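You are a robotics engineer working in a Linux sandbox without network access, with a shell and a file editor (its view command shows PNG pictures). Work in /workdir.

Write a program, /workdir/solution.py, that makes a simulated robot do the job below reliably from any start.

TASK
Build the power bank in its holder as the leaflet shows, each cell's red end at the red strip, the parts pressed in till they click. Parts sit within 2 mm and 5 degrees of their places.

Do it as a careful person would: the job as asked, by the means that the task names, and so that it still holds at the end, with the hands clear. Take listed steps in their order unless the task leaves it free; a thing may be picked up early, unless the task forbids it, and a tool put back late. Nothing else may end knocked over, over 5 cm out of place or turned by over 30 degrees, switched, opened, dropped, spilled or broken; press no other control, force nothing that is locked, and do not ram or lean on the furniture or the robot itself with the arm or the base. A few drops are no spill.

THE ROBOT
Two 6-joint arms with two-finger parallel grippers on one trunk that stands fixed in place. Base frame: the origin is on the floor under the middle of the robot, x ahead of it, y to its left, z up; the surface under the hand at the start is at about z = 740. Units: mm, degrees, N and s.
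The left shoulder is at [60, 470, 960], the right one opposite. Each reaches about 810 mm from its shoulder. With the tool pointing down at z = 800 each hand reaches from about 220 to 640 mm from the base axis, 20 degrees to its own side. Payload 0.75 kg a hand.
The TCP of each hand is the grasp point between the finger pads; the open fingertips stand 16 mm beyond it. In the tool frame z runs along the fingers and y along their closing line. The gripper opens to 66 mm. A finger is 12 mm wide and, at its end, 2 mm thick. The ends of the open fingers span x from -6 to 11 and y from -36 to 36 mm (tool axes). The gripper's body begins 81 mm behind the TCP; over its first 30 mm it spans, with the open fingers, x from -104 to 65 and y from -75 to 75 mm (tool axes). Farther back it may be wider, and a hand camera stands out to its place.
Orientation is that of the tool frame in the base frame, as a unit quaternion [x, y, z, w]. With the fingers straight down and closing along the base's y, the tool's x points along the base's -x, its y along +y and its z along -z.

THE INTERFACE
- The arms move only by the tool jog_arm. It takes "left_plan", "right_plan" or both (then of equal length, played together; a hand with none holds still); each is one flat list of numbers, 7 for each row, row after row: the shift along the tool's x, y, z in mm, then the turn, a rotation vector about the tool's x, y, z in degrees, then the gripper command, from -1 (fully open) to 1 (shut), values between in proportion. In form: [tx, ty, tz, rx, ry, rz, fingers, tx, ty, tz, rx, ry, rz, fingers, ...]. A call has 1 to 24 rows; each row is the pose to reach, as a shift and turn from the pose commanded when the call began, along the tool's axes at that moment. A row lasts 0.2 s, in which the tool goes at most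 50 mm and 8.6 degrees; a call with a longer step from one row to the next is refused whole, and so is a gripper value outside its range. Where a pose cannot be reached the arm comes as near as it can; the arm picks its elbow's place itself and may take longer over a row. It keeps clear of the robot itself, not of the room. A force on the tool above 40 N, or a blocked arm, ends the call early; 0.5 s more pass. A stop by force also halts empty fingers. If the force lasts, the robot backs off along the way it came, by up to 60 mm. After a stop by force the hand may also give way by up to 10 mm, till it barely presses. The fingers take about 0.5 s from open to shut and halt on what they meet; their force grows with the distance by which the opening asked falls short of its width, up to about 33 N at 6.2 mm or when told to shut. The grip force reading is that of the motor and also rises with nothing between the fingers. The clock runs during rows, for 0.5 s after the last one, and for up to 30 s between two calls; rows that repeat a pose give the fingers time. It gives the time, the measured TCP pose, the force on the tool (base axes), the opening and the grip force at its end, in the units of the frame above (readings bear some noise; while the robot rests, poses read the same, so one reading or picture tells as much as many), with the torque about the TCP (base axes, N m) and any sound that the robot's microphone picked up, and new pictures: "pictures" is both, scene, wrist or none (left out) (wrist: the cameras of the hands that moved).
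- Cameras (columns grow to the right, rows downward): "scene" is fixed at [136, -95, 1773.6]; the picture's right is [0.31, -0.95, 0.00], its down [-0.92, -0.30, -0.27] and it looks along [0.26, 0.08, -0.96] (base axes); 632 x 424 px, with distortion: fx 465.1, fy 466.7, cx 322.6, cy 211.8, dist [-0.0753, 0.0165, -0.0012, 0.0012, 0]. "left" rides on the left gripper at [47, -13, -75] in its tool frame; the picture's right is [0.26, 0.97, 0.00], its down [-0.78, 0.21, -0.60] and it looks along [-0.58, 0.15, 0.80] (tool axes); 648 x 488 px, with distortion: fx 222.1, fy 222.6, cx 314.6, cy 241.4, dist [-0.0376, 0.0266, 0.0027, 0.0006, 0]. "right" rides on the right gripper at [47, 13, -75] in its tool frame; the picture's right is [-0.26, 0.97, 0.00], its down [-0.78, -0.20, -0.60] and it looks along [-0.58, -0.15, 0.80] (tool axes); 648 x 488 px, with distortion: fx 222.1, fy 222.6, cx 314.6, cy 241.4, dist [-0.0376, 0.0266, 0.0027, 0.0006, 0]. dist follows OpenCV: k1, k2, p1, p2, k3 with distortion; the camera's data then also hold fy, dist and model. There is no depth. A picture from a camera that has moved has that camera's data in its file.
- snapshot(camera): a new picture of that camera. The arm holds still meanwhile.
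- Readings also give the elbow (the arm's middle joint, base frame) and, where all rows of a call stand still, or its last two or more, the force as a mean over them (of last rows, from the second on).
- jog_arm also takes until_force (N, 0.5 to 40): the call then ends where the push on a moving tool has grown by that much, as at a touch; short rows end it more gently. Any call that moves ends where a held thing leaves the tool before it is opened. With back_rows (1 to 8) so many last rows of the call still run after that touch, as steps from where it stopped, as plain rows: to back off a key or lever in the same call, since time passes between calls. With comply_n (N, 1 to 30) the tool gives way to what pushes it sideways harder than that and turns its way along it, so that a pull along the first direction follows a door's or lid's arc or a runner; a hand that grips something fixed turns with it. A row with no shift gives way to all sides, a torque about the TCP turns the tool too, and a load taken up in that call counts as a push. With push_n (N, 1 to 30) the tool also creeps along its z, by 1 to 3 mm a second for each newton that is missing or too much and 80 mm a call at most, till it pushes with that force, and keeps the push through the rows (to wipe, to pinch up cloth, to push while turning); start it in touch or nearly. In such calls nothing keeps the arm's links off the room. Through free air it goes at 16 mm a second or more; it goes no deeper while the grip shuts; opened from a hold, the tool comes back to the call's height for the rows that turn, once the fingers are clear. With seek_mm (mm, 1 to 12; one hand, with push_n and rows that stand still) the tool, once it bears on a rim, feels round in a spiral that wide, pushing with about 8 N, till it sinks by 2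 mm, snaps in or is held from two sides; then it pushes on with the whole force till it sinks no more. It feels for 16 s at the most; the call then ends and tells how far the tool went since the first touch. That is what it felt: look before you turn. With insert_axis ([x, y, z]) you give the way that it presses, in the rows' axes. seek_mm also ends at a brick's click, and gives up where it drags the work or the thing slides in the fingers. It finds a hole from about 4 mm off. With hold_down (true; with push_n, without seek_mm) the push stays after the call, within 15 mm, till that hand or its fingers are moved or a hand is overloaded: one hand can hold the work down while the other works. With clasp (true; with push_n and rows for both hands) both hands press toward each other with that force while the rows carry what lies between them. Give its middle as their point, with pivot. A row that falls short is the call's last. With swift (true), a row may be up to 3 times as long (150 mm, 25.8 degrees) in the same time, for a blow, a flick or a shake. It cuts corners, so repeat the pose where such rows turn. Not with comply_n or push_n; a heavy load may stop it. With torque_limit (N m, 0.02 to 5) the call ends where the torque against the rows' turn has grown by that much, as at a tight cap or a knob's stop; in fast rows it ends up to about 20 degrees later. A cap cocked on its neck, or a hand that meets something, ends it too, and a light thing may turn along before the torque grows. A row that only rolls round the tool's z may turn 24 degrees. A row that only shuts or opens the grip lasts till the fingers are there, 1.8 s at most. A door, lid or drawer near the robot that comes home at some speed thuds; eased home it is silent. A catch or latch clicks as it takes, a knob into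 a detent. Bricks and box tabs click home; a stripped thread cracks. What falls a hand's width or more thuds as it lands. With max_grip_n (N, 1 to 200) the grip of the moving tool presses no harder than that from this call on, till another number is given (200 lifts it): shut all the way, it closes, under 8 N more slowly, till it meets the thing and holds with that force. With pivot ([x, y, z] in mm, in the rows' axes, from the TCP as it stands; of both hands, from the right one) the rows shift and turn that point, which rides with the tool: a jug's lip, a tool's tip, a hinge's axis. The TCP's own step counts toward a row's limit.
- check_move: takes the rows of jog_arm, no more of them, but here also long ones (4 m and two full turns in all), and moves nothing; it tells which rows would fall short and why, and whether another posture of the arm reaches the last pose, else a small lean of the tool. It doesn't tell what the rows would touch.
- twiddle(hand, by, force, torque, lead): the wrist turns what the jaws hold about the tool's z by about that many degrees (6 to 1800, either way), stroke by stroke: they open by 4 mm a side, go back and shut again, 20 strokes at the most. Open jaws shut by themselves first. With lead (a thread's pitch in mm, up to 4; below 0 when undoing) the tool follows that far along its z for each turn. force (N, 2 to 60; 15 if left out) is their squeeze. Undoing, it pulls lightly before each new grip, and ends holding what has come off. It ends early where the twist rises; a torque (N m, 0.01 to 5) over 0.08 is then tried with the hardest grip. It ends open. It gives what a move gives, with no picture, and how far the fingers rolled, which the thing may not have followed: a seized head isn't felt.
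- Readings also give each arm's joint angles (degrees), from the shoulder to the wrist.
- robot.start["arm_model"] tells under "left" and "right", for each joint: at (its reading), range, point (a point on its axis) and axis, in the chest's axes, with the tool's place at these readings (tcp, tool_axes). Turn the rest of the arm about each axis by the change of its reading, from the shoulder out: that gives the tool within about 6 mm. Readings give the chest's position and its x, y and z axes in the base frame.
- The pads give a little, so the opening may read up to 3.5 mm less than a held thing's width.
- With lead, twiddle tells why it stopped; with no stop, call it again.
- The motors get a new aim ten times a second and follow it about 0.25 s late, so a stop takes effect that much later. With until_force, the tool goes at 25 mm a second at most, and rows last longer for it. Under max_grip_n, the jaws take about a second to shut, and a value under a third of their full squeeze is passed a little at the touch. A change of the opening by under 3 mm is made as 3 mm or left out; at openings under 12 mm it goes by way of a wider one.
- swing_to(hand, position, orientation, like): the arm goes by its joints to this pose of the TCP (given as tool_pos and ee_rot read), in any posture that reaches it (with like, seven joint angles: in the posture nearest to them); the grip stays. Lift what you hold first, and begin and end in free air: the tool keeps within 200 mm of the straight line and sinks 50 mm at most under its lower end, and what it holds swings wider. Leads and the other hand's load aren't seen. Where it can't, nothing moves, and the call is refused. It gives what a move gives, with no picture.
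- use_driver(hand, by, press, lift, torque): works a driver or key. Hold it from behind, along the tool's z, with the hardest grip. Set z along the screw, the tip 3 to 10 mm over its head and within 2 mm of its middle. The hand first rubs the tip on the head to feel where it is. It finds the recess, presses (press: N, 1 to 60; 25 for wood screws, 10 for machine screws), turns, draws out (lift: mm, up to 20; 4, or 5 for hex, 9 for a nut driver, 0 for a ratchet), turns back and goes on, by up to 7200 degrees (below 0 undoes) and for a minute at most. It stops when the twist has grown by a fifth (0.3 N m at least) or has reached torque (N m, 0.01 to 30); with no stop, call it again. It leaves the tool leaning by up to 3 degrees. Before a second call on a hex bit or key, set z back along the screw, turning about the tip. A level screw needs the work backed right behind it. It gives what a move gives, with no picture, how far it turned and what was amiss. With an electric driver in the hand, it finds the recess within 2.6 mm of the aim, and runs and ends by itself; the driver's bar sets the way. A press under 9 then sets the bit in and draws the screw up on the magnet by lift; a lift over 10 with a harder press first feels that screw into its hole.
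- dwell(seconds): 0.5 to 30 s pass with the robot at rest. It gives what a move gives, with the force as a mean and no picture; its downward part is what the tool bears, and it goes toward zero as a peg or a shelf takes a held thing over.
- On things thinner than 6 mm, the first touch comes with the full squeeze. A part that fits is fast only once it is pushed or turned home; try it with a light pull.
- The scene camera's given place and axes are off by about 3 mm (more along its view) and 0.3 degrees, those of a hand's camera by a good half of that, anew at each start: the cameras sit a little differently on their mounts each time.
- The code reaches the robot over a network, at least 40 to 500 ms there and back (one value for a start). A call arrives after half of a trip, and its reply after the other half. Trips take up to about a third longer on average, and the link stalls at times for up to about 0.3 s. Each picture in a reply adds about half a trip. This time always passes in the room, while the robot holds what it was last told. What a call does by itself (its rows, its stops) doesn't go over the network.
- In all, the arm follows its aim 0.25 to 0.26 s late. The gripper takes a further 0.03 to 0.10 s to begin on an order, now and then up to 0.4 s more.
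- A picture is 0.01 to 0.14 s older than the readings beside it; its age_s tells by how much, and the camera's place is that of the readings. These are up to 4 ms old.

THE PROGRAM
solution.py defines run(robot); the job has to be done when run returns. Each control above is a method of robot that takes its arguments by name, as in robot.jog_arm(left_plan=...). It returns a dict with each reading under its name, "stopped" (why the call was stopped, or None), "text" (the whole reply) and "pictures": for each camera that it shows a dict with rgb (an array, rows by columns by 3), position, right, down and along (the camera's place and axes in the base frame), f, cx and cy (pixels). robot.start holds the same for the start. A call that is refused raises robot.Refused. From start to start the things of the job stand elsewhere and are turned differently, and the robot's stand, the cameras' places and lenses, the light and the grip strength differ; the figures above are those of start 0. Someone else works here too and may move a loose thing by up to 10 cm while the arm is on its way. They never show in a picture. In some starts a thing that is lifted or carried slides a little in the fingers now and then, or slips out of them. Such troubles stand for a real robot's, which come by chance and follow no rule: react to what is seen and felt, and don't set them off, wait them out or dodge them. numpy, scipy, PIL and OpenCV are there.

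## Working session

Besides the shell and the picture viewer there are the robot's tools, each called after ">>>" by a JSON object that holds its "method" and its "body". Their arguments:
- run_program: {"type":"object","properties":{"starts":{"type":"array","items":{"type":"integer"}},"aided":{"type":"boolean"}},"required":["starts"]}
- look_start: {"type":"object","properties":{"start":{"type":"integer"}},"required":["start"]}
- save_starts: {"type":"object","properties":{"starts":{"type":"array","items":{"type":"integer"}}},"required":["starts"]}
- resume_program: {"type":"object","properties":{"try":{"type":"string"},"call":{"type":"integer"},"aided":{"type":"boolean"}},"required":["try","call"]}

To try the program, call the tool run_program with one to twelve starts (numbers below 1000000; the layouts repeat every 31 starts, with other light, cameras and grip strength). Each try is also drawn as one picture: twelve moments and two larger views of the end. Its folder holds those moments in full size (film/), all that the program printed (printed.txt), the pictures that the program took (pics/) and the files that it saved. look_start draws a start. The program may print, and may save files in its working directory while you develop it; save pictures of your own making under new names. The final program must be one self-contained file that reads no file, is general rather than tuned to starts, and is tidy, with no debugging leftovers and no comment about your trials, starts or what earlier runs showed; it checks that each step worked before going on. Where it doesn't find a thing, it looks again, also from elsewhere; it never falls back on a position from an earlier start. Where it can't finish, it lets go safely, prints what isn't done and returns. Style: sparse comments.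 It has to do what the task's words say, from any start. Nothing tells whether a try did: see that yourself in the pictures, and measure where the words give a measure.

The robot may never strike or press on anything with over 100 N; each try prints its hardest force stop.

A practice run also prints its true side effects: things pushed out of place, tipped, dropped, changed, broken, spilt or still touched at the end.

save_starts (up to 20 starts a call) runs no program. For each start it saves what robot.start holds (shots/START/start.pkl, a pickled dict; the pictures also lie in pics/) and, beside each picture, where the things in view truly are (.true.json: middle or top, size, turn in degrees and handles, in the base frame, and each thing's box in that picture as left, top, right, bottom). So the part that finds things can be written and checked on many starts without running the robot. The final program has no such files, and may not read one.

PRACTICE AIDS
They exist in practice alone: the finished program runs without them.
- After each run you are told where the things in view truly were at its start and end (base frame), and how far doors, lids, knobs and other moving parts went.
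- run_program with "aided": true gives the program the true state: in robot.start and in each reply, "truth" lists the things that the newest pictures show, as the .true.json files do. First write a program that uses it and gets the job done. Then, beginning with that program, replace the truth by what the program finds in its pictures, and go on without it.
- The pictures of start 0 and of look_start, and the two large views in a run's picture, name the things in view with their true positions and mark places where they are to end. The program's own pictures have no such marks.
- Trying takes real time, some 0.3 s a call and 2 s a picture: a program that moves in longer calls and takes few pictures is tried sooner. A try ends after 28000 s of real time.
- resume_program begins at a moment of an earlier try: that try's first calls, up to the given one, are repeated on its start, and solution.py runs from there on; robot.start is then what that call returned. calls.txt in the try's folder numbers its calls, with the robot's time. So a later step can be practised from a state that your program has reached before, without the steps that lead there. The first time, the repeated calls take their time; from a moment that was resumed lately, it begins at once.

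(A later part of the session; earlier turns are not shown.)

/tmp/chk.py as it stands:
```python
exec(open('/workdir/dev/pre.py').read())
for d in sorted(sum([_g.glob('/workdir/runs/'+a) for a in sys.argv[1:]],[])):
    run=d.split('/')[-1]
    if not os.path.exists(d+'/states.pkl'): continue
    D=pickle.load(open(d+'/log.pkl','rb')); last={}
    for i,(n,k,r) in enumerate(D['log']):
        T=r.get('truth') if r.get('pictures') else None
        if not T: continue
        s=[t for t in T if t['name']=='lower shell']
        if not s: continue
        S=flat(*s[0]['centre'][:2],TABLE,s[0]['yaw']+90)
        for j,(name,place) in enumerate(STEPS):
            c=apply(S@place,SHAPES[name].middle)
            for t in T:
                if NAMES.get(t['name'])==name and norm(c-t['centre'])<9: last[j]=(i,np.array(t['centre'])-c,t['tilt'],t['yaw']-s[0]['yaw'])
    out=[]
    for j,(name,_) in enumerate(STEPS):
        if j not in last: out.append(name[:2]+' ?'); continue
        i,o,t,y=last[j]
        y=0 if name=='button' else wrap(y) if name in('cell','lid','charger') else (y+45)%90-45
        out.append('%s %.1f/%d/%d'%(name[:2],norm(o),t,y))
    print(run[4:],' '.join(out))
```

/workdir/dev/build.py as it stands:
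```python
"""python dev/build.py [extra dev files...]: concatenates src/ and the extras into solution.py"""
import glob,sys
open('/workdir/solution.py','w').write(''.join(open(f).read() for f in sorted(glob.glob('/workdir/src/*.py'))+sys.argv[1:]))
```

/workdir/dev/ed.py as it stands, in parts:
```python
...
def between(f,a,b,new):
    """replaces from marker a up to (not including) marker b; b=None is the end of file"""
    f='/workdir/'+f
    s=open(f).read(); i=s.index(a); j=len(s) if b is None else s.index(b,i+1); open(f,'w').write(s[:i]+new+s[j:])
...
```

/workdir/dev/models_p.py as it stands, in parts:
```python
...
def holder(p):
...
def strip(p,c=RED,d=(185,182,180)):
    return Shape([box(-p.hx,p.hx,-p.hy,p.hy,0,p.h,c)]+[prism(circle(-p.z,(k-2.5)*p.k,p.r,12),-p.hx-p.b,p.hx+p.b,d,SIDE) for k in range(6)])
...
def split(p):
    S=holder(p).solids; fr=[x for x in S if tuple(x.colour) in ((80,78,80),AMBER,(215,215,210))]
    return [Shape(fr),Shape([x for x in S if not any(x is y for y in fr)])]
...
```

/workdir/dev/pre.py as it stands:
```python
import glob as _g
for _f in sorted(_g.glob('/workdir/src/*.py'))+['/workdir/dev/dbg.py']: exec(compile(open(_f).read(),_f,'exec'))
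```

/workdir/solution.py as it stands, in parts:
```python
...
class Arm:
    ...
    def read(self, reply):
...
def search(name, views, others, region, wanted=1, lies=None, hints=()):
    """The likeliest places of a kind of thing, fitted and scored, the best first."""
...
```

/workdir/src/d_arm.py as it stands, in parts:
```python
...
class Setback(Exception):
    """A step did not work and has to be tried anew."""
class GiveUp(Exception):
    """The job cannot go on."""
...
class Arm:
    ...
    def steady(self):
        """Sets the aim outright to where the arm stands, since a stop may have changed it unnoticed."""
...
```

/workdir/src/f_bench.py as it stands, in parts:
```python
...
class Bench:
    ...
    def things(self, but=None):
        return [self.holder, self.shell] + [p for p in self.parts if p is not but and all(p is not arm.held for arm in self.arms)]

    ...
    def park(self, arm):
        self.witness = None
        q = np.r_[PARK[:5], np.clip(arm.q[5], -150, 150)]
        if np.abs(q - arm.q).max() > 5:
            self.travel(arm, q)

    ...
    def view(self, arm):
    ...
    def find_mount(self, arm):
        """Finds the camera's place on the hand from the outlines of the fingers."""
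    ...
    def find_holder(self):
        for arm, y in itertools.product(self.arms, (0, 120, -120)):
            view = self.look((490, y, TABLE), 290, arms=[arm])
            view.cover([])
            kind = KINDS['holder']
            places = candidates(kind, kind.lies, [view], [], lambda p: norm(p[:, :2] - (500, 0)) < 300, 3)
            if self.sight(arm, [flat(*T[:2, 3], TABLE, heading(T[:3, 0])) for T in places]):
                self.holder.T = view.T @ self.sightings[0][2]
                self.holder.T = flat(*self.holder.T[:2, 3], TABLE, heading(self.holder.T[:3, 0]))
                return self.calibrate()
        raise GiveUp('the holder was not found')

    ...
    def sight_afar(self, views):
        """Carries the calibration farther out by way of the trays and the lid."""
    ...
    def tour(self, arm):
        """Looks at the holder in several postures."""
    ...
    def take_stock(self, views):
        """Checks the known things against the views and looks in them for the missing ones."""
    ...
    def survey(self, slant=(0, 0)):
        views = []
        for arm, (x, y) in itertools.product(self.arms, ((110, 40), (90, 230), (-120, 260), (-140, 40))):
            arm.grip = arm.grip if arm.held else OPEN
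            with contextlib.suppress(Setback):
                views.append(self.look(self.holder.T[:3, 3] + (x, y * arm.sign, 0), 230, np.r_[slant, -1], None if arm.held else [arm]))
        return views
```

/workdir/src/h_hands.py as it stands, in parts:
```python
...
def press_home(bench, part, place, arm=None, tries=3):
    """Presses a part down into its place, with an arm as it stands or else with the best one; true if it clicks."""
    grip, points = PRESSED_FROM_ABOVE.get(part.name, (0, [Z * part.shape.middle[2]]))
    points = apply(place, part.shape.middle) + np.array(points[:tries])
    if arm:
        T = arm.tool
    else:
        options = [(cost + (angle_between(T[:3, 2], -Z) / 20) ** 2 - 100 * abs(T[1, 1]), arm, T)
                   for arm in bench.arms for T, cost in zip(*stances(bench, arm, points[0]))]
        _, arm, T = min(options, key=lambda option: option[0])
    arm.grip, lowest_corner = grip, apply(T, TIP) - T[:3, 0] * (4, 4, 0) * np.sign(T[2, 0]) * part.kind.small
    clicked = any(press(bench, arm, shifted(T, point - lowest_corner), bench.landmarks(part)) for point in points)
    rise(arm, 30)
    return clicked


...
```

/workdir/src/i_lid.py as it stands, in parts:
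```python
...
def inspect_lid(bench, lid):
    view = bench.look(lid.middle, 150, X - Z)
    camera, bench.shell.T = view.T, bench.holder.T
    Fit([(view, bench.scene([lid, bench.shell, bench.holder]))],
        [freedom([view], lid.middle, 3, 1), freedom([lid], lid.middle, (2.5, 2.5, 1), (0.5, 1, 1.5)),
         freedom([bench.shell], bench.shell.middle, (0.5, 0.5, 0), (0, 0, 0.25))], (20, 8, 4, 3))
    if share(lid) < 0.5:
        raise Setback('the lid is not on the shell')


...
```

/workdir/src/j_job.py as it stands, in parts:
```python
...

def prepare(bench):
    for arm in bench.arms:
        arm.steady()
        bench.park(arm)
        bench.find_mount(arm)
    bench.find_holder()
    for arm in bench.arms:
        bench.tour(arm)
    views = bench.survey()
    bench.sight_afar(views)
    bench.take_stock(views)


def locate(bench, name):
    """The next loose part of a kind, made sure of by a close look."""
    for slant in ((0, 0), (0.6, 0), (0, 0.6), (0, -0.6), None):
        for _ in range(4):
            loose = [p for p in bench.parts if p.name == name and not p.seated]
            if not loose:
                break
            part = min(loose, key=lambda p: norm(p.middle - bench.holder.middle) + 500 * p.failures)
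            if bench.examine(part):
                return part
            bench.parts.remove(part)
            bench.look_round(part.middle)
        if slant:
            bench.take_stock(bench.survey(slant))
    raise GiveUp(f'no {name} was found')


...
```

>>> {"method": "run_program", "body": {"starts": [168,170,171,175,179,185], "aided": true}}

```text
start 168: the program ran to its end; ended at 2078 s after 833 calls; force stops 0; side effects: none; picture: runs/082_start168/film.png
truly, at the start (base frame, mm): red contact strip middle [628.0, 200.0, 754.0], turned -90.0 degrees; white contact strip middle [582.0, 200.0, 754.0], turned -90.0 degrees; protection board middle [629.0, -208.0, 754.0], turned -83.0 degrees; round cell middle [322.0, 276.0, 749.0], turned 49.0 degrees; round cell middle [405.0, 200.0, 755.0], turned 90.0 degrees; round cell middle [362.0, 145.0, 755.0], turned 99.0 degrees; round cell middle [470.0, 311.0, 749.0], turned -89.0 degrees; round cell middle [518.0, 195.0, 757.0], turned 66.0 degrees; round cell middle [488.0, 107.0, 754.0], turned 53.0 degrees; charger board middle [613.0, -293.0, 759.0], turned -86.0 degrees; charge gauge middle [526.0, -243.0, 751.0], turned -131.0 degrees; power button middle [347.0, -236.0, 744.0], turned -77.0 degrees; torch module middle [545.0, -369.0, 745.0], turned 26.0 degrees; upper shell middle [352.0, -14.0, 767.0], turned -90.0 degrees; lower shell middle [535.0, -35.0, 762.0], turned -90.0 degrees; parts board middle [510.0, 200.0, 746.0], turned -90.0 degrees
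truly, at the end (base frame, mm): upper shell middle [535.0, -35.0, 773.0], turned -90.0 degrees; thumb nut middle [450.0, 495.0, 758.0], turned -90.0 degrees; thumb nut middle [450.0, 445.0, 758.0], turned -90.0 degrees; thumb nut middle [450.0, 395.0, 758.0], turned -90.0 degrees; rubber cushion middle [498.0, 495.0, 755.0], turned -90.0 degrees; rubber cushion middle [498.0, 445.0, 755.0], turned -90.0 degrees; thumb nut middle [450.0, 345.0, 758.0], turned -90.0 degrees; rubber cushion middle [498.0, 395.0, 755.0], turned -90.0 degrees; stop peg middle [542.0, 495.0, 760.0], turned -90.0 degrees; stop peg middle [542.0, 445.0, 760.0], turned -90.0 degrees; stop peg middle [542.0, 395.0, 760.0], turned -90.0 degrees; rubber cushion middle [498.0, 345.0, 755.0], turned -90.0 degrees; parts board middle [540.0, 420.0, 748.0], turned -90.0 degrees; stop peg middle [542.0, 345.0, 760.0], turned -90.0 degrees; cross bar middle [585.0, 420.0, 759.0], turned 0.0 degrees; clamp base middle [525.0, 645.0, 770.0], turned -90.0 degrees
280 SETBACK in seat the button does not go in
299 SETBACK in check_grip the button is not in the fingers as it should be
569 SETBACK in rest stopped in row 6 (left hand): the held thing left the tool; the commanded pose is now the measured one
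586 SETBACK in rest stopped in row 9 (left hand): the held thing left the tool; the commanded pose is now the measured one
The power bank is built.
steps ch76 to120 ga205 bu333 gu375 re455 wh499 ce554 ce638 ce687 ce730 ce761 ce798 li829 | clicks 11 calls 833 cpu 147

start 170: the program ran to its end; ended at 1551 s after 650 calls; force stops 0; side effects: none; picture: runs/082_start170/film.png
truly, at the start (base frame, mm): red contact strip middle [628.0, 200.0, 754.0], turned -90.0 degrees; white contact strip middle [582.0, 200.0, 754.0], turned -90.0 degrees; protection board middle [564.0, -212.0, 754.0], turned -83.0 degrees; round cell middle [318.0, 248.0, 749.0], turned 51.0 degrees; round cell middle [317.0, 195.0, 749.0], turned -45.0 degrees; round cell middle [405.0, 146.0, 755.0], turned -90.0 degrees; round cell middle [453.0, 260.0, 755.0], turned -156.0 degrees; round cell middle [503.0, 200.0, 755.0], turned -90.0 degrees; round cell middle [434.0, 55.0, 749.0], turned 66.0 degrees; charger board middle [546.0, -298.0, 759.0], turned -87.0 degrees; charge gauge middle [656.0, -303.0, 745.0], turned -123.0 degrees; power button middle [635.0, -259.0, 744.0], turned 107.0 degrees; torch module middle [448.0, -32.0, 745.0], turned -57.0 degrees; upper shell middle [372.0, -44.0, 767.0], turned -95.0 degrees; thumb nut middle [450.0, 345.0, 758.0], turned -90.0 degrees; parts board middle [510.0, 200.0, 746.0], turned -90.0 degrees
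truly, at the end (base frame, mm): upper shell middle [535.0, -35.0, 773.0], turned -90.0 degrees; thumb nut middle [450.0, 495.0, 758.0], turned -90.0 degrees; thumb nut middle [450.0, 445.0, 758.0], turned -90.0 degrees; thumb nut middle [450.0, 395.0, 758.0], turned -90.0 degrees; rubber cushion middle [498.0, 495.0, 755.0], turned -90.0 degrees; rubber cushion middle [498.0, 445.0, 755.0], turned -90.0 degrees; thumb nut middle [450.0, 345.0, 758.0], turned -90.0 degrees; rubber cushion middle [498.0, 395.0, 755.0], turned -90.0 degrees; stop peg middle [542.0, 495.0, 760.0], turned -90.0 degrees; stop peg middle [542.0, 445.0, 760.0], turned -90.0 degrees; stop peg middle [542.0, 395.0, 760.0], turned -90.0 degrees; rubber cushion middle [498.0, 345.0, 755.0], turned -90.0 degrees; parts board middle [540.0, 420.0, 748.0], turned -90.0 degrees; stop peg middle [542.0, 345.0, 760.0], turned -90.0 degrees; cross bar middle [585.0, 420.0, 759.0], turned 0.0 degrees; clamp base middle [525.0, 645.0, 770.0], turned -90.0 degrees
213 SETBACK in find_hold the button is not seen in the fingers
The power bank is built.
steps ch75 to124 ga184 bu231 gu269 re313 wh352 ce400 ce453 ce503 ce542 ce571 ce602 li646 | clicks 11 calls 650 cpu 113

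start 171: the program ran to its end; ended at 1761 s after 724 calls; force stops 0; side effects: none; picture: runs/082_start171/film.png
truly, at the start (base frame, mm): red contact strip middle [614.0, 207.0, 754.0], turned -90.0 degrees; white contact strip middle [568.0, 208.0, 754.0], turned -90.0 degrees; protection board middle [591.0, -214.0, 754.0], turned -91.0 degrees; round cell middle [351.0, 269.0, 755.0], turned -52.0 degrees; round cell middle [353.0, 182.0, 756.0], turned -59.0 degrees; round cell middle [415.0, 84.0, 749.0], turned 83.0 degrees; round cell middle [489.0, 262.0, 755.0], turned -90.0 degrees; round cell middle [489.0, 208.0, 755.0], turned -90.0 degrees; round cell middle [489.0, 154.0, 755.0], turned 90.0 degrees; charger board middle [563.0, -297.0, 759.0], turned -95.0 degrees; charge gauge middle [340.0, -238.0, 745.0], turned 175.0 degrees; power button middle [468.0, -314.0, 750.0], turned 87.0 degrees; torch module middle [722.0, -290.0, 745.0], turned -68.0 degrees; upper shell middle [341.0, -72.0, 767.0], turned -97.0 degrees; lower shell middle [535.0, -35.0, 762.0], turned -90.0 degrees; parts board middle [496.0, 208.0, 746.0], turned -90.0 degrees
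truly, at the end (base frame, mm): upper shell middle [535.0, -35.0, 773.0], turned -90.0 degrees; thumb nut middle [450.0, 495.0, 758.0], turned -90.0 degrees; thumb nut middle [450.0, 445.0, 758.0], turned -90.0 degrees; thumb nut middle [450.0, 395.0, 758.0], turned -90.0 degrees; rubber cushion middle [498.0, 495.0, 755.0], turned -90.0 degrees; rubber cushion middle [498.0, 445.0, 755.0], turned -90.0 degrees; rubber cushion middle [498.0, 395.0, 755.0], turned -90.0 degrees; thumb nut middle [450.0, 345.0, 758.0], turned -90.0 degrees; stop peg middle [542.0, 495.0, 760.0], turned -90.0 degrees; stop peg middle [542.0, 445.0, 760.0], turned -90.0 degrees; stop peg middle [542.0, 395.0, 760.0], turned -90.0 degrees; rubber cushion middle [498.0, 345.0, 755.0], turned -90.0 degrees; parts board middle [540.0, 420.0, 748.0], turned -90.0 degrees; stop peg middle [542.0, 345.0, 760.0], turned -90.0 degrees; cross bar middle [585.0, 420.0, 759.0], turned 0.0 degrees; clamp base middle [525.0, 645.0, 770.0], turned -90.0 degrees
231 SETBACK in seat the button does not go in
238 SET DOWN
564 SETBACK in pick a pose is out of reach
569 SETBACK in pick a pose is out of reach
The power bank is built.
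steps ch75 to118 ga160 bu277 gu314 re371 wh411 ce462 ce520 ce562 ce608 ce640 ce672 li720 | clicks 11 calls 724 cpu 113

start 175: the program ran to its end; ended at 1540 s after 685 calls; force stops 0; side effects: none; picture: runs/082_start175/film.png
truly, at the start (base frame, mm): red contact strip middle [578.0, 250.0, 754.0], turned -90.0 degrees; white contact strip middle [532.0, 250.0, 754.0], turned -90.0 degrees; protection board middle [539.0, -190.0, 754.0], turned -90.0 degrees; round cell middle [332.0, 435.0, 749.0], turned -113.0 degrees; round cell middle [355.0, 250.0, 755.0], turned 90.0 degrees; round cell middle [259.0, 271.0, 749.0], turned 177.0 degrees; round cell middle [453.0, 304.0, 755.0], turned -90.0 degrees; round cell middle [453.0, 250.0, 755.0], turned -90.0 degrees; round cell middle [397.0, 158.0, 754.0], turned -178.0 degrees; charger board middle [512.0, -273.0, 759.0], turned -94.0 degrees; charge gauge middle [595.0, 28.0, 745.0], turned 111.0 degrees; power button middle [569.0, -90.0, 744.0], turned 102.0 degrees; torch module middle [300.0, -193.0, 745.0], turned 146.0 degrees; upper shell middle [328.0, 31.0, 767.0], turned -108.0 degrees; lower shell middle [485.0, 15.0, 762.0], turned -90.0 degrees; parts board middle [467.0, -225.0, 747.0], turned -90.0 degrees
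truly, at the end (base frame, mm): upper shell middle [485.0, 15.0, 773.0], turned -90.0 degrees; thumb nut middle [400.0, 495.0, 758.0], turned -90.0 degrees; thumb nut middle [400.0, 445.0, 758.0], turned -90.0 degrees; thumb nut middle [400.0, 545.0, 758.0], turned -90.0 degrees; rubber cushion middle [448.0, 495.0, 755.0], turned -90.0 degrees; thumb nut middle [400.0, 395.0, 758.0], turned -90.0 degrees; rubber cushion middle [448.0, 445.0, 755.0], turned -90.0 degrees; stop peg middle [492.0, 495.0, 760.0], turned -90.0 degrees; stop peg middle [492.0, 445.0, 760.0], turned -90.0 degrees; rubber cushion middle [448.0, 545.0, 755.0], turned -90.0 degrees; rubber cushion middle [448.0, 395.0, 755.0], turned -90.0 degrees; stop peg middle [492.0, 395.0, 760.0], turned -90.0 degrees; parts board middle [490.0, 470.0, 748.0], turned -90.0 degrees; cross bar middle [535.0, 470.0, 759.0], turned 0.0 degrees; cross bar middle [579.0, 470.0, 759.0], turned 0.0 degrees; clamp base middle [475.0, 695.0, 770.0], turned -90.0 degrees
91 SETBACK in pick the torch is not where it was
286 SETBACK in seat the button does not go in
The power bank is built.
steps ch77 to149 ga198 bu333 gu369 re410 wh450 ce479 ce510 ce538 ce569 ce604 ce637 li681 | clicks 11 calls 685 cpu 112

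start 179: the program ran to its end; ended at 1677 s after 640 calls; force stops 1, the hardest at 40 N; side effects: none; picture: runs/082_start179/film.png
truly, at the start (base frame, mm): red contact strip middle [628.0, 300.0, 754.0], turned -90.0 degrees; white contact strip middle [582.0, 300.0, 754.0], turned -90.0 degrees; protection board middle [606.0, -150.0, 754.0], turned -105.0 degrees; round cell middle [320.0, 462.0, 749.0], turned -46.0 degrees; round cell middle [333.0, 264.0, 749.0], turned -167.0 degrees; round cell middle [417.0, 156.0, 749.0], turned 68.0 degrees; round cell middle [503.0, 354.0, 755.0], turned -90.0 degrees; round cell middle [503.0, 300.0, 755.0], turned -90.0 degrees; round cell middle [503.0, 246.0, 755.0], turned 90.0 degrees; charger board middle [558.0, -223.0, 759.0], turned -109.0 degrees; charge gauge middle [408.0, -209.0, 751.0], turned 165.0 degrees; power button middle [343.0, -99.0, 744.0], turned -41.0 degrees; torch module middle [499.0, -232.0, 751.0], turned 165.0 degrees; upper shell middle [402.0, 65.0, 767.0], turned -90.0 degrees; parts board middle [510.0, 300.0, 746.0], turned -90.0 degrees; thumb nut middle [450.0, 445.0, 758.0], turned -90.0 degrees
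truly, at the end (base frame, mm): upper shell middle [535.0, 65.0, 773.0], turned -90.0 degrees; thumb nut middle [450.0, 495.0, 758.0], turned -90.0 degrees; thumb nut middle [450.0, 445.0, 758.0], turned -90.0 degrees; thumb nut middle [450.0, 545.0, 758.0], turned -90.0 degrees; rubber cushion middle [498.0, 495.0, 755.0], turned -90.0 degrees; rubber cushion middle [498.0, 445.0, 755.0], turned -90.0 degrees; thumb nut middle [450.0, 595.0, 758.0], turned -90.0 degrees; rubber cushion middle [498.0, 545.0, 755.0], turned -90.0 degrees; stop peg middle [542.0, 495.0, 760.0], turned -90.0 degrees; stop peg middle [542.0, 445.0, 760.0], turned -90.0 degrees; stop peg middle [542.0, 545.0, 760.0], turned -90.0 degrees; rubber cushion middle [498.0, 595.0, 755.0], turned -90.0 degrees; parts board middle [540.0, 520.0, 748.0], turned -90.0 degrees; stop peg middle [542.0, 595.0, 760.0], turned -90.0 degrees; cross bar middle [585.0, 520.0, 759.0], turned 0.0 degrees; parts board middle [509.0, 300.0, 746.0], turned -90.0 degrees
556 SHOVE True [ 28. -10.  -3.]
The power bank is built.
steps ch88 to138 ga205 bu248 gu288 re325 wh363 ce399 ce446 ce479 ce510 ce546 ce606 li636 | clicks 11 calls 640 cpu 131

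start 185: the program ran to its end; ended at 1600 s after 715 calls; force stops 0; side effects: none; picture: runs/082_start185/film.png
truly, at the start (base frame, mm): red contact strip middle [630.0, 251.0, 754.0], turned -90.0 degrees; white contact strip middle [584.0, 251.0, 754.0], turned -90.0 degrees; protection board middle [587.0, -197.0, 754.0], turned -91.0 degrees; round cell middle [390.0, 446.0, 749.0], turned 76.0 degrees; round cell middle [349.0, 236.0, 753.0], turned 139.0 degrees; round cell middle [366.0, 136.0, 749.0], turned -88.0 degrees; round cell middle [461.0, 312.0, 755.0], turned 3.0 degrees; round cell middle [544.0, 264.0, 755.0], turned 169.0 degrees; round cell middle [463.0, 203.0, 756.0], turned -104.0 degrees; charger board middle [558.0, -280.0, 759.0], turned -95.0 degrees; charge gauge middle [642.0, 64.0, 745.0], turned -98.0 degrees; power button middle [611.0, -154.0, 750.0], turned 72.0 degrees; torch module middle [611.0, -97.0, 745.0], turned -49.0 degrees; upper shell middle [375.0, 5.0, 767.0], turned -125.0 degrees; lower shell middle [535.0, 15.0, 762.0], turned -90.0 degrees; parts board middle [514.0, -231.0, 747.0], turned -91.0 degrees
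truly, at the end (base frame, mm): upper shell middle [535.0, 15.0, 773.0], turned -90.0 degrees; thumb nut middle [450.0, 495.0, 758.0], turned -90.0 degrees; thumb nut middle [450.0, 445.0, 758.0], turned -90.0 degrees; thumb nut middle [450.0, 545.0, 758.0], turned -90.0 degrees; thumb nut middle [450.0, 395.0, 758.0], turned -90.0 degrees; rubber cushion middle [498.0, 495.0, 755.0], turned -90.0 degrees; rubber cushion middle [498.0, 445.0, 755.0], turned -90.0 degrees; rubber cushion middle [498.0, 545.0, 755.0], turned -90.0 degrees; rubber cushion middle [498.0, 395.0, 755.0], turned -90.0 degrees; stop peg middle [542.0, 495.0, 760.0], turned -90.0 degrees; stop peg middle [542.0, 445.0, 760.0], turned -90.0 degrees; stop peg middle [542.0, 545.0, 760.0], turned -90.0 degrees; stop peg middle [542.0, 395.0, 760.0], turned -90.0 degrees; parts board middle [540.0, 470.0, 748.0], turned -90.0 degrees; cross bar middle [585.0, 470.0, 759.0], turned 0.0 degrees; cross bar middle [629.0, 470.0, 759.0], turned 0.0 degrees
134 SETBACK in check_grip the gauge is not in the fingers as it should be
274 SETBACK in seat the button does not go in
The power bank is built.
steps ch76 to121 ga208 bu322 gu357 re401 wh439 ce488 ce522 ce560 ce596 ce627 ce663 li711 | clicks 11 calls 715 cpu 123
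```

```bash
cd /workdir && python /tmp/chk.py '082*' && rm -rf /tmp/src_082 && cp -r src /tmp/src_082 && python dev/build.py && python - <<'EOF'
import ast,re,collections
src=open('/workdir/solution.py').read(); t=ast.parse(src)
words=collections.Counter(re.findall(r'[A-Za-z_]\w*',src))
defs=set()
for n in ast.walk(t):
    if isinstance(n,(ast.FunctionDef,ast.ClassDef)): defs.add(n.name)
    if isinstance(n,ast.Name) and isinstance(n.ctx,ast.Store): defs.add(n.id)
    if isinstance(n,ast.Attribute) and isinstance(n.ctx,ast.Store): defs.add(n.attr)
    if isinstance(n,ast.alias): defs.add(n.asname or n.name)
print('used once:',[d for d in defs if words[d]==1])
for f in ast.walk(t):
    if isinstance(f,ast.FunctionDef):
        st={n.id for n in ast.walk(f) if isinstance(n,ast.Name) and isinstance(n.ctx,ast.Store)}|{a.arg for a in f.args.args}
        ld={n.id for n in ast.walk(f) if isinstance(n,ast.Name) and isinstance(n.ctx,ast.Load)}
        u=st-ld-{'_','self'}
        if u: print(f.name,u)
L=src.split('\n'); print(len(L),'lines; longest',max(map(len,L)),'; >140:',sum(len(l)>140 for l in L))
print([l.strip() for l in L if re.search(r'truth|open\(|pickle|print\(|start \d|trial|TODO',l)])
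EOF
```

```text
start168 ch 0.5/0/0 to 1.2/0/0 ga 1.0/0/0 bu 1.6/0/0 gu 0.5/0/0 re 0.6/0/0 wh 0.6/0/0 ce 1.1/94/176 ce 1.1/18/0 ce 0.4/39/-1 ce 0.4/107/-180 ce 0.4/32/0 ce 0.4/7/1 li 1.8/0/0
start170 ch 0.5/0/0 to 1.2/0/0 ga 1.0/0/0 bu 1.6/0/0 gu 0.5/0/0 re 1.1/0/0 wh 0.6/0/0 ce 1.1/96/-178 ce 0.4/6/0 ce 0.4/46/0 ce 0.4/8/0 ce 1.1/29/-1 ce 0.4/6/1 li 1.8/0/0
start171 ch 0.5/0/0 to 1.2/0/1 ga 1.0/0/0 bu 1.6/0/0 gu 1.1/0/0 re 1.8/0/0 wh 0.6/0/0 ce 1.1/4/-1 ce 1.1/3/0 ce 0.4/28/-1 ce 0.4/15/1 ce 0.4/41/-1 ce 0.4/40/0 li 2.1/0/0
start175 ch 0.5/0/0 to 1.2/0/-1 ga 1.0/0/0 bu 1.6/0/0 gu 0.5/0/0 re 0.6/0/0 wh 0.6/0/0 ce 1.1/16/1 ce 1.1/27/0 ce 0.4/3/0 ce 0.4/15/0 ce 0.4/29/-1 ce 0.4/137/-180 li 1.8/0/0
start179 ch 1.4/0/0 to 1.9/0/0 ga 1.4/0/0 bu 1.6/0/0 gu 0.5/0/0 re 0.6/0/0 wh 0.9/0/0 ce 1.2/17/1 ce 1.2/30/0 ce 0.7/6/0 ce 0.4/6/0 ce 0.7/165/-180 ce 0.4/142/-179 li 1.6/0/0
start185 ch 0.5/0/0 to 1.2/0/0 ga 1.0/0/0 bu 1.6/0/0 gu 0.5/0/0 re 1.1/0/0 wh 0.6/0/0 ce 1.1/51/-1 ce 0.4/28/0 ce 0.4/29/0 ce 0.4/98/-178 ce 0.4/6/0 ce 0.4/75/0 li 1.8/0/0
used once: ['run']
inspect_lid {'camera'}
2412 lines; longest 166 ; >140: 19
["print(f'Stopped, since {trouble}.')", 'print(f\'Not put in: {", ".join(name for name, _ in undone(bench))}.\')', "print('The power bank is built' + (', but a part in it has come loose.' if missing_clicks(bench) > 0 else '.'))"]
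```

```bash
cd /workdir && sed -n 1,30p src/a_geom.py && cat src/e_parts.py
```

```text
"""Builds the power bank in its holder with two soft arms, guided by the hand cameras."""
import contextlib
import functools
import itertools

import cv2
import numpy as np
from scipy.spatial import ConvexHull
from scipy.spatial.transform import Rotation

TABLE = 740.0
X, Y, Z = np.eye(3)


# ---------------------------------------------------------------- poses

def turn(vector):
    """Rotation matrix of a rotation vector in degrees."""
    return cv2.Rodrigues(np.radians(np.asarray(vector, float)))[0]


def turn_of(matrix):
    return Rotation.from_matrix(matrix[..., :3, :3]).as_rotvec(degrees=True)


def pose(position=(0, 0, 0), rotation=np.eye(3)):
    T = np.zeros(np.broadcast_shapes(np.shape(position)[:-1], rotation.shape[:-2]) + (4, 4))
    T[..., :3, :3], T[..., :3, 3], T[..., 3, 3] = rotation, position, 1
    return T



# ---------------------------------------------------------------- the parts: their places and the ways to hold them

def grasps(close, width, tips, tilts, rise=5, cost=0.0, along=-Z):
    """Tool poses in a part's frame that pinch along an axis, tilted about it, with their widths and costs."""
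    found = []
    for tip, tilt, flip in itertools.product(np.reshape(tips, (-1, 3)), tilts, SIDES):
        z = turn(close * tilt) @ along
        R = np.c_[np.cross(close * flip, z), close * flip, z]
        found.append((pose(tip - along * rise * abs(np.sin(np.radians(tilt))) - R @ TIP, R), width, cost + abs(tip[0]) / 60))
    return found


def small_grasps(close, width, height):
    tilts = [0, 12, 24, 36, 42, 48, 54, 66, 78, 90, 102, 114, 126, 138, 156, 180]
    return [g for sign in SIDES for tilt in tilts[sign < 0:]
            for g in grasps(close, width, Z * height + turn(close * sign * tilt) @ Z * 1.2 * (tilt > 20), [sign * tilt], 0)]


def end_grasps(length, tilts, cost=1):
    """Grips from end to end, good only for fetching a part that lies."""
    return [g for tilt in tilts for g in grasps(Z, length, Z * length / 2 - turn(Z * tilt) @ X, [tilt], 0, cost, X)]


TILTS = np.arange(-48, 49, 8)
UPRIGHT, ON_FACE, ON_SIDE, UPSIDE_DOWN = (pose(rotation=turn(v)) for v in (0 * X, 90 * X, 90 * Y, 180 * X))
LEANING = [pose(rotation=turn(Y * angle)) for angle in (-30, -15, 15, 30)]
STRIP_GRIPS = -56, -44, -30, -15, 0, 15, 30, 44, 56
HALF_TURN = [UPRIGHT, flat(0, 0, 0, 180)]


class Kind:
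    """A sort of thing: how it looks and may lie, the turns that leave it the same, and the ways to hold it."""

    def __init__(self, name, colour, lies=(UPRIGHT,), symmetries=(UPRIGHT,), grips=(), rests=(), drop=1, entry=1.7, count=1, turn=180):
        self.name, self.shape, self.entry, self.count, self.turn = name, SHAPES[name], entry, count, turn
        self.step = np.clip(np.sort(self.shape.high - self.shape.low)[1] / 4, 3, 14)
        self.marks, self.sketch = Marks(self.shape, colour, 140, 1.5 + self.step / 3), Marks(self.shape, colour, 30, 1.5 + self.step)
        self.lies, self.symmetries, self.rests, self.drop = np.array(lies), np.array(symmetries), rests, drop
        self.grips, self.widths, self.costs = (np.array([g[k] for g in grips]) for k in range(3))
        self.axis, self.thin = {'cell': X, 'button': Z}.get(name), bool(self.shape.high[1] < 2)
        self.nose, self.small, self.room = 8 * (name == 'cell'), bool(self.shape.radius < 20), 6.5 if name == 'charger' else 9

    def likes(self, T, other):
        """The pose that looks the same as T and is turned least from another."""
        options = T @ self.symmetries
        if self.axis is not None:
            options = [S @ pose(rotation=turn(self.axis * twist_about(inv(S) @ other, self.axis))) for S in options]
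        return min(options, key=lambda S: gap(S, other)[1])


def twist_about(T, axis):
    q = Rotation.from_matrix(T[:3, :3]).as_quat()
    return wrap(2 * np.degrees(np.arctan2(q[:3] @ axis, q[3])))


def plate(name, colour, thickness, places):
    """A plate is held by its faces, and by its edges only to pick it up where it lies flat."""
    grips = grasps(Y, thickness, [(x, 0, 10.5) for x in places], TILTS)
    grips += grasps(Z, 17, [(x, 0.9 - thickness / 2, 8.5) for x in places if abs(x) < 35], TILTS, 5, 0, -Y)
    return Kind(name, colour, (UPRIGHT, ON_FACE, inv(ON_FACE)), HALF_TURN, grips, drop=3, entry=9, turn=90)


KINDS = {kind.name: kind for kind in (
    Kind('holder', AMBER, turn=30), Kind('short tray', PALE, turn=60), Kind('long tray', PALE, turn=45), Kind('lid', STEEL),
    Kind('cell', MINT, symmetries=[pose(rotation=turn(X * a)) for a in (0, -10, 10, -20, 20, -30, 30)],
         grips=grasps(Y, 18, [(x, 0, -3) for x in (-24, -12, 0, 12, 24)], TILTS, 4), rests=[UPRIGHT], drop=10, entry=16, count=6),
    Kind('charger', GREEN, grips=grasps(X, 12.35, (10.9, -7.5, 4.8), TILTS) + grasps(Y, 29.6, [(x, 0, 1) for x in (-10, 10)], TILTS, 5, 8),
         rests=[UPRIGHT]),
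    plate('red strip', RED, 2, STRIP_GRIPS), plate('white strip', WHITE, 2, STRIP_GRIPS),
    plate('guard', BLUE, 3, (-23, -12, 0, 12, 23)),
    Kind('torch', YELLOW, (UPRIGHT, ON_SIDE, ON_FACE, UPSIDE_DOWN), HALF_TURN,
         small_grasps(X, 10, 7) + small_grasps(Y, 12, 7) + end_grasps(14, range(0, 180, 12), 8), (UPRIGHT, ON_SIDE, ON_FACE)),
    Kind('button', ORANGE, (UPRIGHT, ON_FACE),
         [flat(0, 0, 0, yaw) @ end for yaw in range(0, 360, 15) for end in (UPRIGHT, shifted(UPSIDE_DOWN, 17 * Z))],
         small_grasps(X, 9, 8.5) + end_grasps(17, [0]), (UPRIGHT, ON_FACE, UPSIDE_DOWN)),
    Kind('gauge', WHITE, (UPRIGHT, ON_FACE, ON_SIDE, UPSIDE_DOWN), HALF_TURN,
         small_grasps(X, 26, 8) + small_grasps(Y, 11, 8) + end_grasps(16, range(6, 180, 12)), (UPRIGHT, ON_FACE)))}
LEVELS = {SHAPES['long tray']: [6], SHAPES['short tray']: [6, 15], SHAPES['lid']: [13], SHAPES['shell']: [FLOOR, 26]}
RACKS = {'charger': ('short tray', flat(45, -47.5, 15, -4)), 'guard': ('short tray', flat(73.5, 35.7, 6, 90)),
         'red strip': ('long tray', flat(118, 0, 6, 90)), 'white strip': ('long tray', flat(72, 0, 6, 90))}
TRAYS = SHAPES['long tray'], SHAPES['short tray']
BOARD = flat(0, POCKET, FLOOR + 0.5, 0)
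STEPS = [('charger', BOARD)] + [(name, BOARD @ flat(*SOCKETS[name][:2], 2.5, 0)) for name in ('torch', 'gauge', 'button')] + \
        [('guard', flat(0, SLOT, FLOOR, 0)), ('red strip', flat(34.1, 20.7, FLOOR, 90)), ('white strip', flat(-34.1, 20.7, FLOOR, 90))] + \
        [('cell', flat(0, y, FLOOR + 9, 0)) for y in BAYS[::-1]] + [('lid', flat(0, 0, 25.9, 0))]


class Part(Body):
    def __init__(self, name, T):
        super().__init__(SHAPES[name], T)
        self.name, self.kind, self.symmetries = name, KINDS[name], KINDS[name].symmetries
        self.seated, self.score, self.failures = False, 0, 0

    @property
    def foot(self):
        return apply(self.T, self.shape.points)[:, 2].min()

    @property
    def prone(self):
        return self.kind.thin and abs(self.T[2, 1]) > 0.99


def resting(shape, T, level):
    """The pose raised or lowered till the shape stands on a level."""
    return shifted(T, Z * (level - apply(T, shape.points)[:, 2].min()))


def levelled(part):
    """The pose of a part set square on the face that it nearly lies on."""
    axis = max(part.T[:3, :3].T if part.kind.axis is None else [part.T[:3, :3] @ part.kind.axis], key=lambda v: abs(v[2]))
    square = Z * np.sign(axis[2]) if abs(axis[2]) > 0.55 else axis * (1, 1, 0)
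    return turned(part.T, unit(np.cross(axis, square)) * angle_between(axis, square), part.middle)


# ---------------------------------------------------------------- finding things in pictures

def borne(points, supports, level):
    """Which of the points have something right under them at a level, and room above."""
    def distances(z):
        p = np.c_[points, np.full(len(points), z)]
        return np.min([np.full(len(p), z - TABLE)] + [b.shape.distances(apply(inv(b.T), p)) for b in supports], 0)
    return (distances(level) < 3) & (distances(level + 3) > -2)


def levels_of(supports):
    return {TABLE} | {round(b.T[2, 3] + h) for b in supports for h in LEVELS.get(b.shape, [])}


def lowered(part, view, level):
    """The part's pose moved along the line of sight till it stands on a level."""
    ray = part.middle - view.T[:3, 3]
    return shifted(part.T, ray / ray[2] * (level - part.foot))


def candidates(kind, lies, views, supports, region, limit):
    """Rough poses at which a thing's colours agree with the views, the best first."""
    shape, marks, step, poses = kind.shape, kind.marks, kind.step, []
    yaws = np.linspace(-180, 180, int(np.clip(6 * shape.radius / step, 12, 60)), endpoint=False)
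    turns = np.array([flat(0, 0, 0, yaw) for yaw in yaws if abs(yaw) <= kind.turn])
    pixels = [np.argwhere(v.likeness(marks.colours[0])[::2, ::2] > 0.5)[:, ::-1] * 2 for v in views]
    levels = levels_of([] if shape in TRAYS else supports)
    for lie, level, stand in itertools.product(lies, levels, (0, 20) if kind.name == 'lid' else (0,)):
        T = resting(shape, lie, level + stand)
        middle = apply(T, shape.middle)
        seeds = np.vstack([np.zeros((0, 3))] + [v.on_level(p, middle[2]) for v, p in zip(views, pixels) if len(p)])
        seeds = np.rint(seeds[region(seeds), :2] / step).astype(int)
        votes = np.zeros((512, 512), np.float32)
        np.add.at(votes, tuple(seeds.T + 200), 1)
        votes = cv2.blur(votes, (9, 9) if kind.name == 'holder' else (3, 3))
        seeds = np.argwhere(votes > 0.15)
        seeds = (seeds[np.argsort(-votes[tuple(seeds.T)])] - 200) * step
        seeds = seeds[borne(seeds, supports, level)][:1500]
        found = np.tile(turns @ shifted(T, -middle * (1, 1, 0)), (len(seeds), 1, 1, 1))
        found[..., :2, 3] += seeds[:, None]
        poses.append(found.reshape(-1, 4, 4))
    poses, rng = np.concatenate(poses), np.random.default_rng(0)
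    for body, u in itertools.product(supports, (-0.7, 0, 0.7)):
        spine = apply(inv(body.T), apply(poses, shape.middle + X * u * shape.high[0]))
        near = np.flatnonzero(((spine > body.shape.low - 5) & (spine < body.shape.high + 5)).all(1))
        poses = np.delete(poses, near[body.shape.distances(spine[near]) < min(shape.high - shape.middle) - 5], 0)
    for pattern in (kind.sketch, marks):
        poses = poses[np.argsort(-pattern.agreement(poses, views)[0])[:1500]]
    poses = distinct(kind, poses, 3 * limit + 6)
    for size in (0.7, 0.5, 0.35, 0.2) if len(poses) else ():
        steps = rng.normal(size=(50, 4)) * size * (step, step, 2.5, yaws[1] - yaws[0]) * (np.arange(50) > 0)[:, None]
        slides = rng.normal(size=50) * size * shape.high[0] / 7 * (np.arange(50) % 2)
        tried = np.array([[shifted(turned(T, Z * s[3], apply(T, shape.middle)), s[:3] + T[:3, 0] * (1, 1, 0) * slide)
                           for s, slide in zip(steps, slides)] for T in poses])
        score = marks.agreement(tried.reshape(-1, 4, 4), views)[0].reshape(len(poses), -1)
        poses = tried[np.arange(len(poses)), score.argmax(1)][np.argsort(-score.max(1))]
    return distinct(kind, poses, limit)


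def distinct(kind, poses, limit):
    """The first of the poses that differ from one another."""
    kept = []
    while len(poses) and len(kept) < limit:
        kept.append(poses[0])
        near = norm(apply(poses, kind.shape.middle) - apply(poses[0], kind.shape.middle)) < max(6, kind.shape.radius / 3)
        same = (poses[0] @ kind.symmetries)[:, None, :3, :3]
        alike = (poses[:, :3, :3] * same).sum((2, 3)).max(0) > 1 + 2 * np.cos(np.radians(30))
        poses = poses[~(near & alike)]
    return np.array(kept)


def refine(part, views, others, size=3.0, reaches=(10, 5, 3), gripping=False):
    """Fits a lying thing in several views, as the last of them sees it, and gives it a score."""
    lean = size / 2 if gripping else 2 * size if part.shape.radius < 70 else min(size / 4, 0.8)
    if part.kind.small or part.prone:  # its lean cannot be told well enough from pictures
        part.T, lean = levelled(part), 0
    shifts, axes = (size, size, min(size, 4)), np.diag([lean, lean, min(3 * size, 60 * size / part.shape.radius)])
    if level := part.kind.thin and abs(part.T[2, 0]) < 0.01:  # from the side, a slope is easily taken for a turn
        axes = np.array([lean * part.T[:3, 0], axes[2]])
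    if gripping and part.kind.thin and abs(part.T[2, 1]) < 0.9:  # edge-on, little but its heading and its place across can be told
        shifts, axes = part.T[:3, :3].T * [[size / 8], [size], [size / 8]], part.T[None, :3, 2] * size / 2
    if part.kind.axis is not None:
        along = part.T[:3, :3] @ part.kind.axis
        axes = (axes - np.outer(axes @ along, along)).round(6)
    for body in others:
        body.fitted = False
    part.fitted = True
    seeing = [v for v in views if part.kind.marks.agreement(part.T[None], [v])[1][0] > 0.15]
    starts = [v.T for v in seeing]
    Fit([(v, [part] + others) for v in seeing],
        [freedom([part], part.middle, shifts, axes)] + [freedom([v], v.T[:3, 3], 0.002 * norm(v.T[:3, 3] - part.middle), 0.1) for v in seeing], reaches, 250)
    weights = (0.3, 0.8) if part.name == 'white strip' else (1, 0.5)  # in shade it has the colour of its tray
    part.score = np.dot(weights, (part.kind.marks.agreement(part.T[None], views)[0][0], share(part))) - 0.1 * (part.kind.thin and not level)
    if seeing:
        part.T = starts[-1] @ inv(seeing[-1].T) @ part.T
    for view, T in zip(seeing, starts):
        view.T = T
    if part.shape in TRAYS:
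        part.T = flat(*part.T[:2, 3], TABLE, heading(part.T[:3, 0]))
    if part.kind.thin and part.T[2, 2] > 0.95:  # a slight lean is hard to see, and the fingers take it out
        part.T = turned(part.T, -part.T[:3, 0] * np.degrees(np.arcsin(part.T[2, 1])), apply(part.T, 13 * Z))


def fit_ends(name, T, view, others, depth):
    """A plate slid lengthwise and along the line of sight till its ends fit, which are too short to count in a general fit."""
    part = Part(name, T)
    part.fitted = True
    Fit([(view, [part] + others)], [freedom([part], part.middle, [12 * T[:3, 0], depth * unit(part.middle - view.T[:3, 3])], 0)], (36, 10))
    refine(part, [view], others, 1.5, (5, 3))
    return part


def top_shown(part, view):
    """From -1 to 1, how surely a view shows a block's lens or display where the block's pose has it."""
    top = part.shape.solids[-1]
    points = apply(part.T, top.points.max(0) * [(x, y, 1) for x in (-0.55, 0.55) for y in (-0.3, -0.1, 0.1, 0.3)])
    pixels, facing = view.project(points), unit(view.T[:3, 3] - points.mean(0)) @ part.T[:3, 2]
    x, y = pixels[view.inside(pixels)].round().astype(int).T
    free = view.depths[y // 4, x // 4] > apply(inv(view.T), points)[:, 2].min() - 5
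    shown = (2 * view.likeness(top.colour)[y, x] - 1) @ free / len(points) * np.clip(4 * facing - 1, 0, 1)
    return min(shown, max(5 * share(part) - 2, 0))


def search(name, views, others, region, wanted=1, lies=None, hints=()):
    """The likeliest places of a kind of thing, fitted and scored, the best first."""
    kind = KINDS[name]
    for view in views if region or hints else ():
        view.cover(others)
    rough = candidates(kind, kind.lies if lies is None else lies, views, others, region, wanted + 2) if region else []
    found = [Part(name, T) for T in [*hints, *rough] + [T @ pose(rotation=turn(Y)) for T in rough if kind.thin and T[2, 2] > 0.5]]
    for k, part in enumerate(found):
        if kind.shape in TRAYS:
            refine(part, views, others, 15, (36, 12))
        refine(part, views, others)
        part.score += 0.2 * (k < len(hints))
    return sorted((p for p in found if p.score > 0.5 + 0.2 * kind.small and share(p) > (0.55 if name == 'white strip' else 0.25)), key=lambda p: -p.score)
```

```bash
cd /workdir && ./e <<'EOF'
sub(I,"    camera, bench.shell.T = view.T, bench.holder.T\n","    bench.shell.T = bench.holder.T\n")
sub(F,"self.holder.T = view.T @ self.sightings[0][2]","self.holder.T = view.T @ self.sightings[-1][2]")
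between(J,"def prepare(bench):","def locate(bench, name):",'''def prepare(bench):
    """Calibrates the arms on the holder and finds the loose things."""
    for _ in range(3):
        with contextlib.suppress(Setback):
            for arm in bench.arms:
                arm.steady()
                bench.park(arm)
                bench.find_mount(arm)
            bench.find_holder()
            for arm in bench.arms:
                bench.tour(arm)
            views = bench.survey()
            bench.sight_afar(views)
            return bench.take_stock(views)
    raise GiveUp('the table could not be looked over')


''')
sub(H,'''        _, arm, T = min(options, key=lambda option: option[0])
    arm.grip, lowest_corner''','''        if not options:
            raise Setback(f'the {part.name} cannot be pressed')
        _, arm, T = min(options, key=lambda option: option[0])
    arm.grip, lowest_corner''')
EOF
grep -n "def prepare" -A22 src/j_job.py | tail -8; awk 'length>136 {print FILENAME":"FNR": "$0}' src/*.py
```

```text
20-
21-
22-def locate(bench, name):
23-    """The next loose part of a kind, made sure of by a close look."""
24-    for slant in ((0, 0), (0.6, 0), (0, 0.6), (0, -0.6), None):
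25-        for _ in range(4):
26-            loose = [p for p in bench.parts if p.name == name and not p.seated]
27-            if not loose:
src/b_models.py:23:             s += [prism(circle(a * 42.8, b * 103.35, 3.2, 12), 4.9, 5, WHITE), box(a * 40, a * 43.5, b * 46, b * 96.1, 15.5, 20.8, AMBER)]
src/b_models.py:59:                  [prism(circle(x, 9, 4.5, 12), -1.2, 1.2, STEEL, pose(rotation=turn(X * 90))) for x in range(-55, 56, 22) if colour != WHITE])
src/b_models.py:88: SHAPES = {'holder': holder_shape(), 'shell': shell_shape(), 'charger': charger_shape(), 'guard': guard_shape(), 'cell': cell_shape(), 'lid': lid_shape(),
src/c_vision.py:54:                 like = grey * np.clip(np.where(bare, (light - own_light + 1) * 1.5, 9 * np.maximum(lighter, 0) + 14 * warmer * (1 - self.likeness(INK)) - 0.25), 0, 1)
src/c_vision.py:289:             rows.append(np.c_[points, normals, np.full(len(i), self.colours.index(s.colour))][shape.distances(points + 0.03 * normals) > 0])
src/c_vision.py:318:                 weight = np.hstack([w / (w.sum(1, keepdims=True) + 1e-6) for w in (facing, outline)]) * free * view.f[0] / norm(eye)[:, None]
src/e_parts.py:69:     Kind('charger', GREEN, grips=grasps(X, 12.35, (10.9, -7.5, 4.8), TILTS) + grasps(Y, 29.6, [(x, 0, 1) for x in (-10, 10)], TILTS, 5, 8),
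src/e_parts.py:86:         [('guard', flat(0, SLOT, FLOOR, 0)), ('red strip', flat(34.1, 20.7, FLOOR, 90)), ('white strip', flat(-34.1, 20.7, FLOOR, 90))] + \
src/e_parts.py:207:         [freedom([part], part.middle, shifts, axes)] + [freedom([v], v.T[:3, 3], 0.002 * norm(v.T[:3, 3] - part.middle), 0.1) for v in seeing], reaches, 250)
src/e_parts.py:209:     part.score = np.dot(weights, (part.kind.marks.agreement(part.T[None], views)[0][0], share(part))) - 0.1 * (part.kind.thin and not level)
src/e_parts.py:224:     Fit([(view, [part] + others)], [freedom([part], part.middle, [12 * T[:3, 0], depth * unit(part.middle - view.T[:3, 3])], 0)], (36, 10))
src/e_parts.py:252:     return sorted((p for p in found if p.score > 0.5 + 0.2 * kind.small and share(p) > (0.55 if name == 'white strip' else 0.25)), key=lambda p: -p.score)
src/f_bench.py:75:         tries = sum((a is arm) & (norm(T[:, :3, 3] - P[:3, 3]) < 25) & ((T[:, :3, :3] * P[:3, :3]).sum((1, 2)) > 2.88) for a, P in self.tried)
src/f_bench.py:199:                       [freedom(list(starts), arm.tip, *size), freedom([self.shell], self.shell.middle, (0.4, 0.4, 0), (0, 0, 0.2))], reaches)
src/f_bench.py:262:             tip = self.holder.middle + Z * (height - 15) - unit(self.holder.middle - arm.shoulder) * (1, 1, 0) * (20 + 60 * (abs(roll) < 60))
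src/f_bench.py:263:             options = np.array([arm.joints_for(pointed(arm, tip, tilt, roll, swing * s)) for tilt in range(10, 55, 5) for s in (1, 0.5, 0)])
src/f_bench.py:296:                 found = found or [p for p in search(name, views, self.things(), self.region(name), wanted, lies) if has_room(p, self.things())]
src/f_bench.py:314:         level = min((z for z in levels_of(others) if borne(part.middle[None, :2], others, z)[0]), key=lambda z: abs(z - part.foot), default=part.foot)
src/g_plan.py:37:             self.grips, self.widths, own = np.r_[self.grips, [inv(self.bearer.hold)]], np.r_[self.widths, self.bearer.width], np.r_[own, -3]
src/g_plan.py:46:         firsts = np.array([np.stack([self.effort(arm, leaned(self.poses[0, :, None] @ self.grips, lean), part.foot) for arm in bench.arms], 1) +
src/g_plan.py:49:         self.cost[1] = 2 * self.cost[1] + np.abs(apply(self.grips, TIP)[:, 0]) / 8 + 12 * (np.abs(apply(self.grips, TIP)[:, 0]) > 18) * (part.name == 'cell')
src/g_plan.py:50:         self.cost[1] += (np.maximum(angle_between((self.poses[1, :, None] @ self.grips)[..., :3, 2], -Z) - 45, 0)[:, None] / 3) ** 2 * kind.small
src/g_plan.py:59:             spans = np.array([np.vstack([apply(b.T, b.shape.points) for b in hand(g, max(w + 9, 20))]) for g, w in zip(self.grips, self.widths)]) @ normals.T
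src/g_plan.py:109:                 steps.append(Step(what, self.bench.arms[a], self.grips[g], self.widths[g], self.poses[k, s], self.leans[s, a, g] * (k == 0)))
src/h_hands.py:102:         Fit([(views[1], bench.scene([part]))], [in_hand(bench, arm, 1), freedom([part], part.middle, [12 * part.T[:3, 0]], 0)], (20, 5, 36, 10))
src/h_hands.py:186:         free = (s for s in shifts if room(s + 12 * Z, lid) > 2.9 and min(room(s * (u, u, 1), around) for u in (0.5, 1)) > min(room(Z, around), 0) - 1)
src/h_hands.py:194:     if part.name == 'torch' and step.width < 13 and (arm.opening > 9.9) != (step.width > 11):  # its sides differ too little for the camera
src/h_hands.py:340:         legs = ([(-1.2, entry + 2.5), (-1.2, entry - 1)], 0, 0), ([(-0.5, entry - 1.5)], 0.5, 1.5), ([(0.5, entry - 2)], 2, 1.5), ([(0.3, drop)], 1, 1.5)
src/h_hands.py:341:         return [([shifted(place, (outward * x, 0.7, z)) for x, z in stops], outward * X * aside - Z * down) for stops, aside, down in legs]
src/h_hands.py:377:         arm.hold, part.symmetries = arm.hold @ (kind.symmetries[1] if (arm.tool @ arm.hold)[2, 2] > 0 else UPRIGHT), kind.symmetries[::2]
src/hh_awkward.py:71:         return max(min(norm((part.middle + shift - arm.shoulder)[:2]) for arm in bench.arms) - 640, 0) / 4 - (free.max() + free.mean()) / 2
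```

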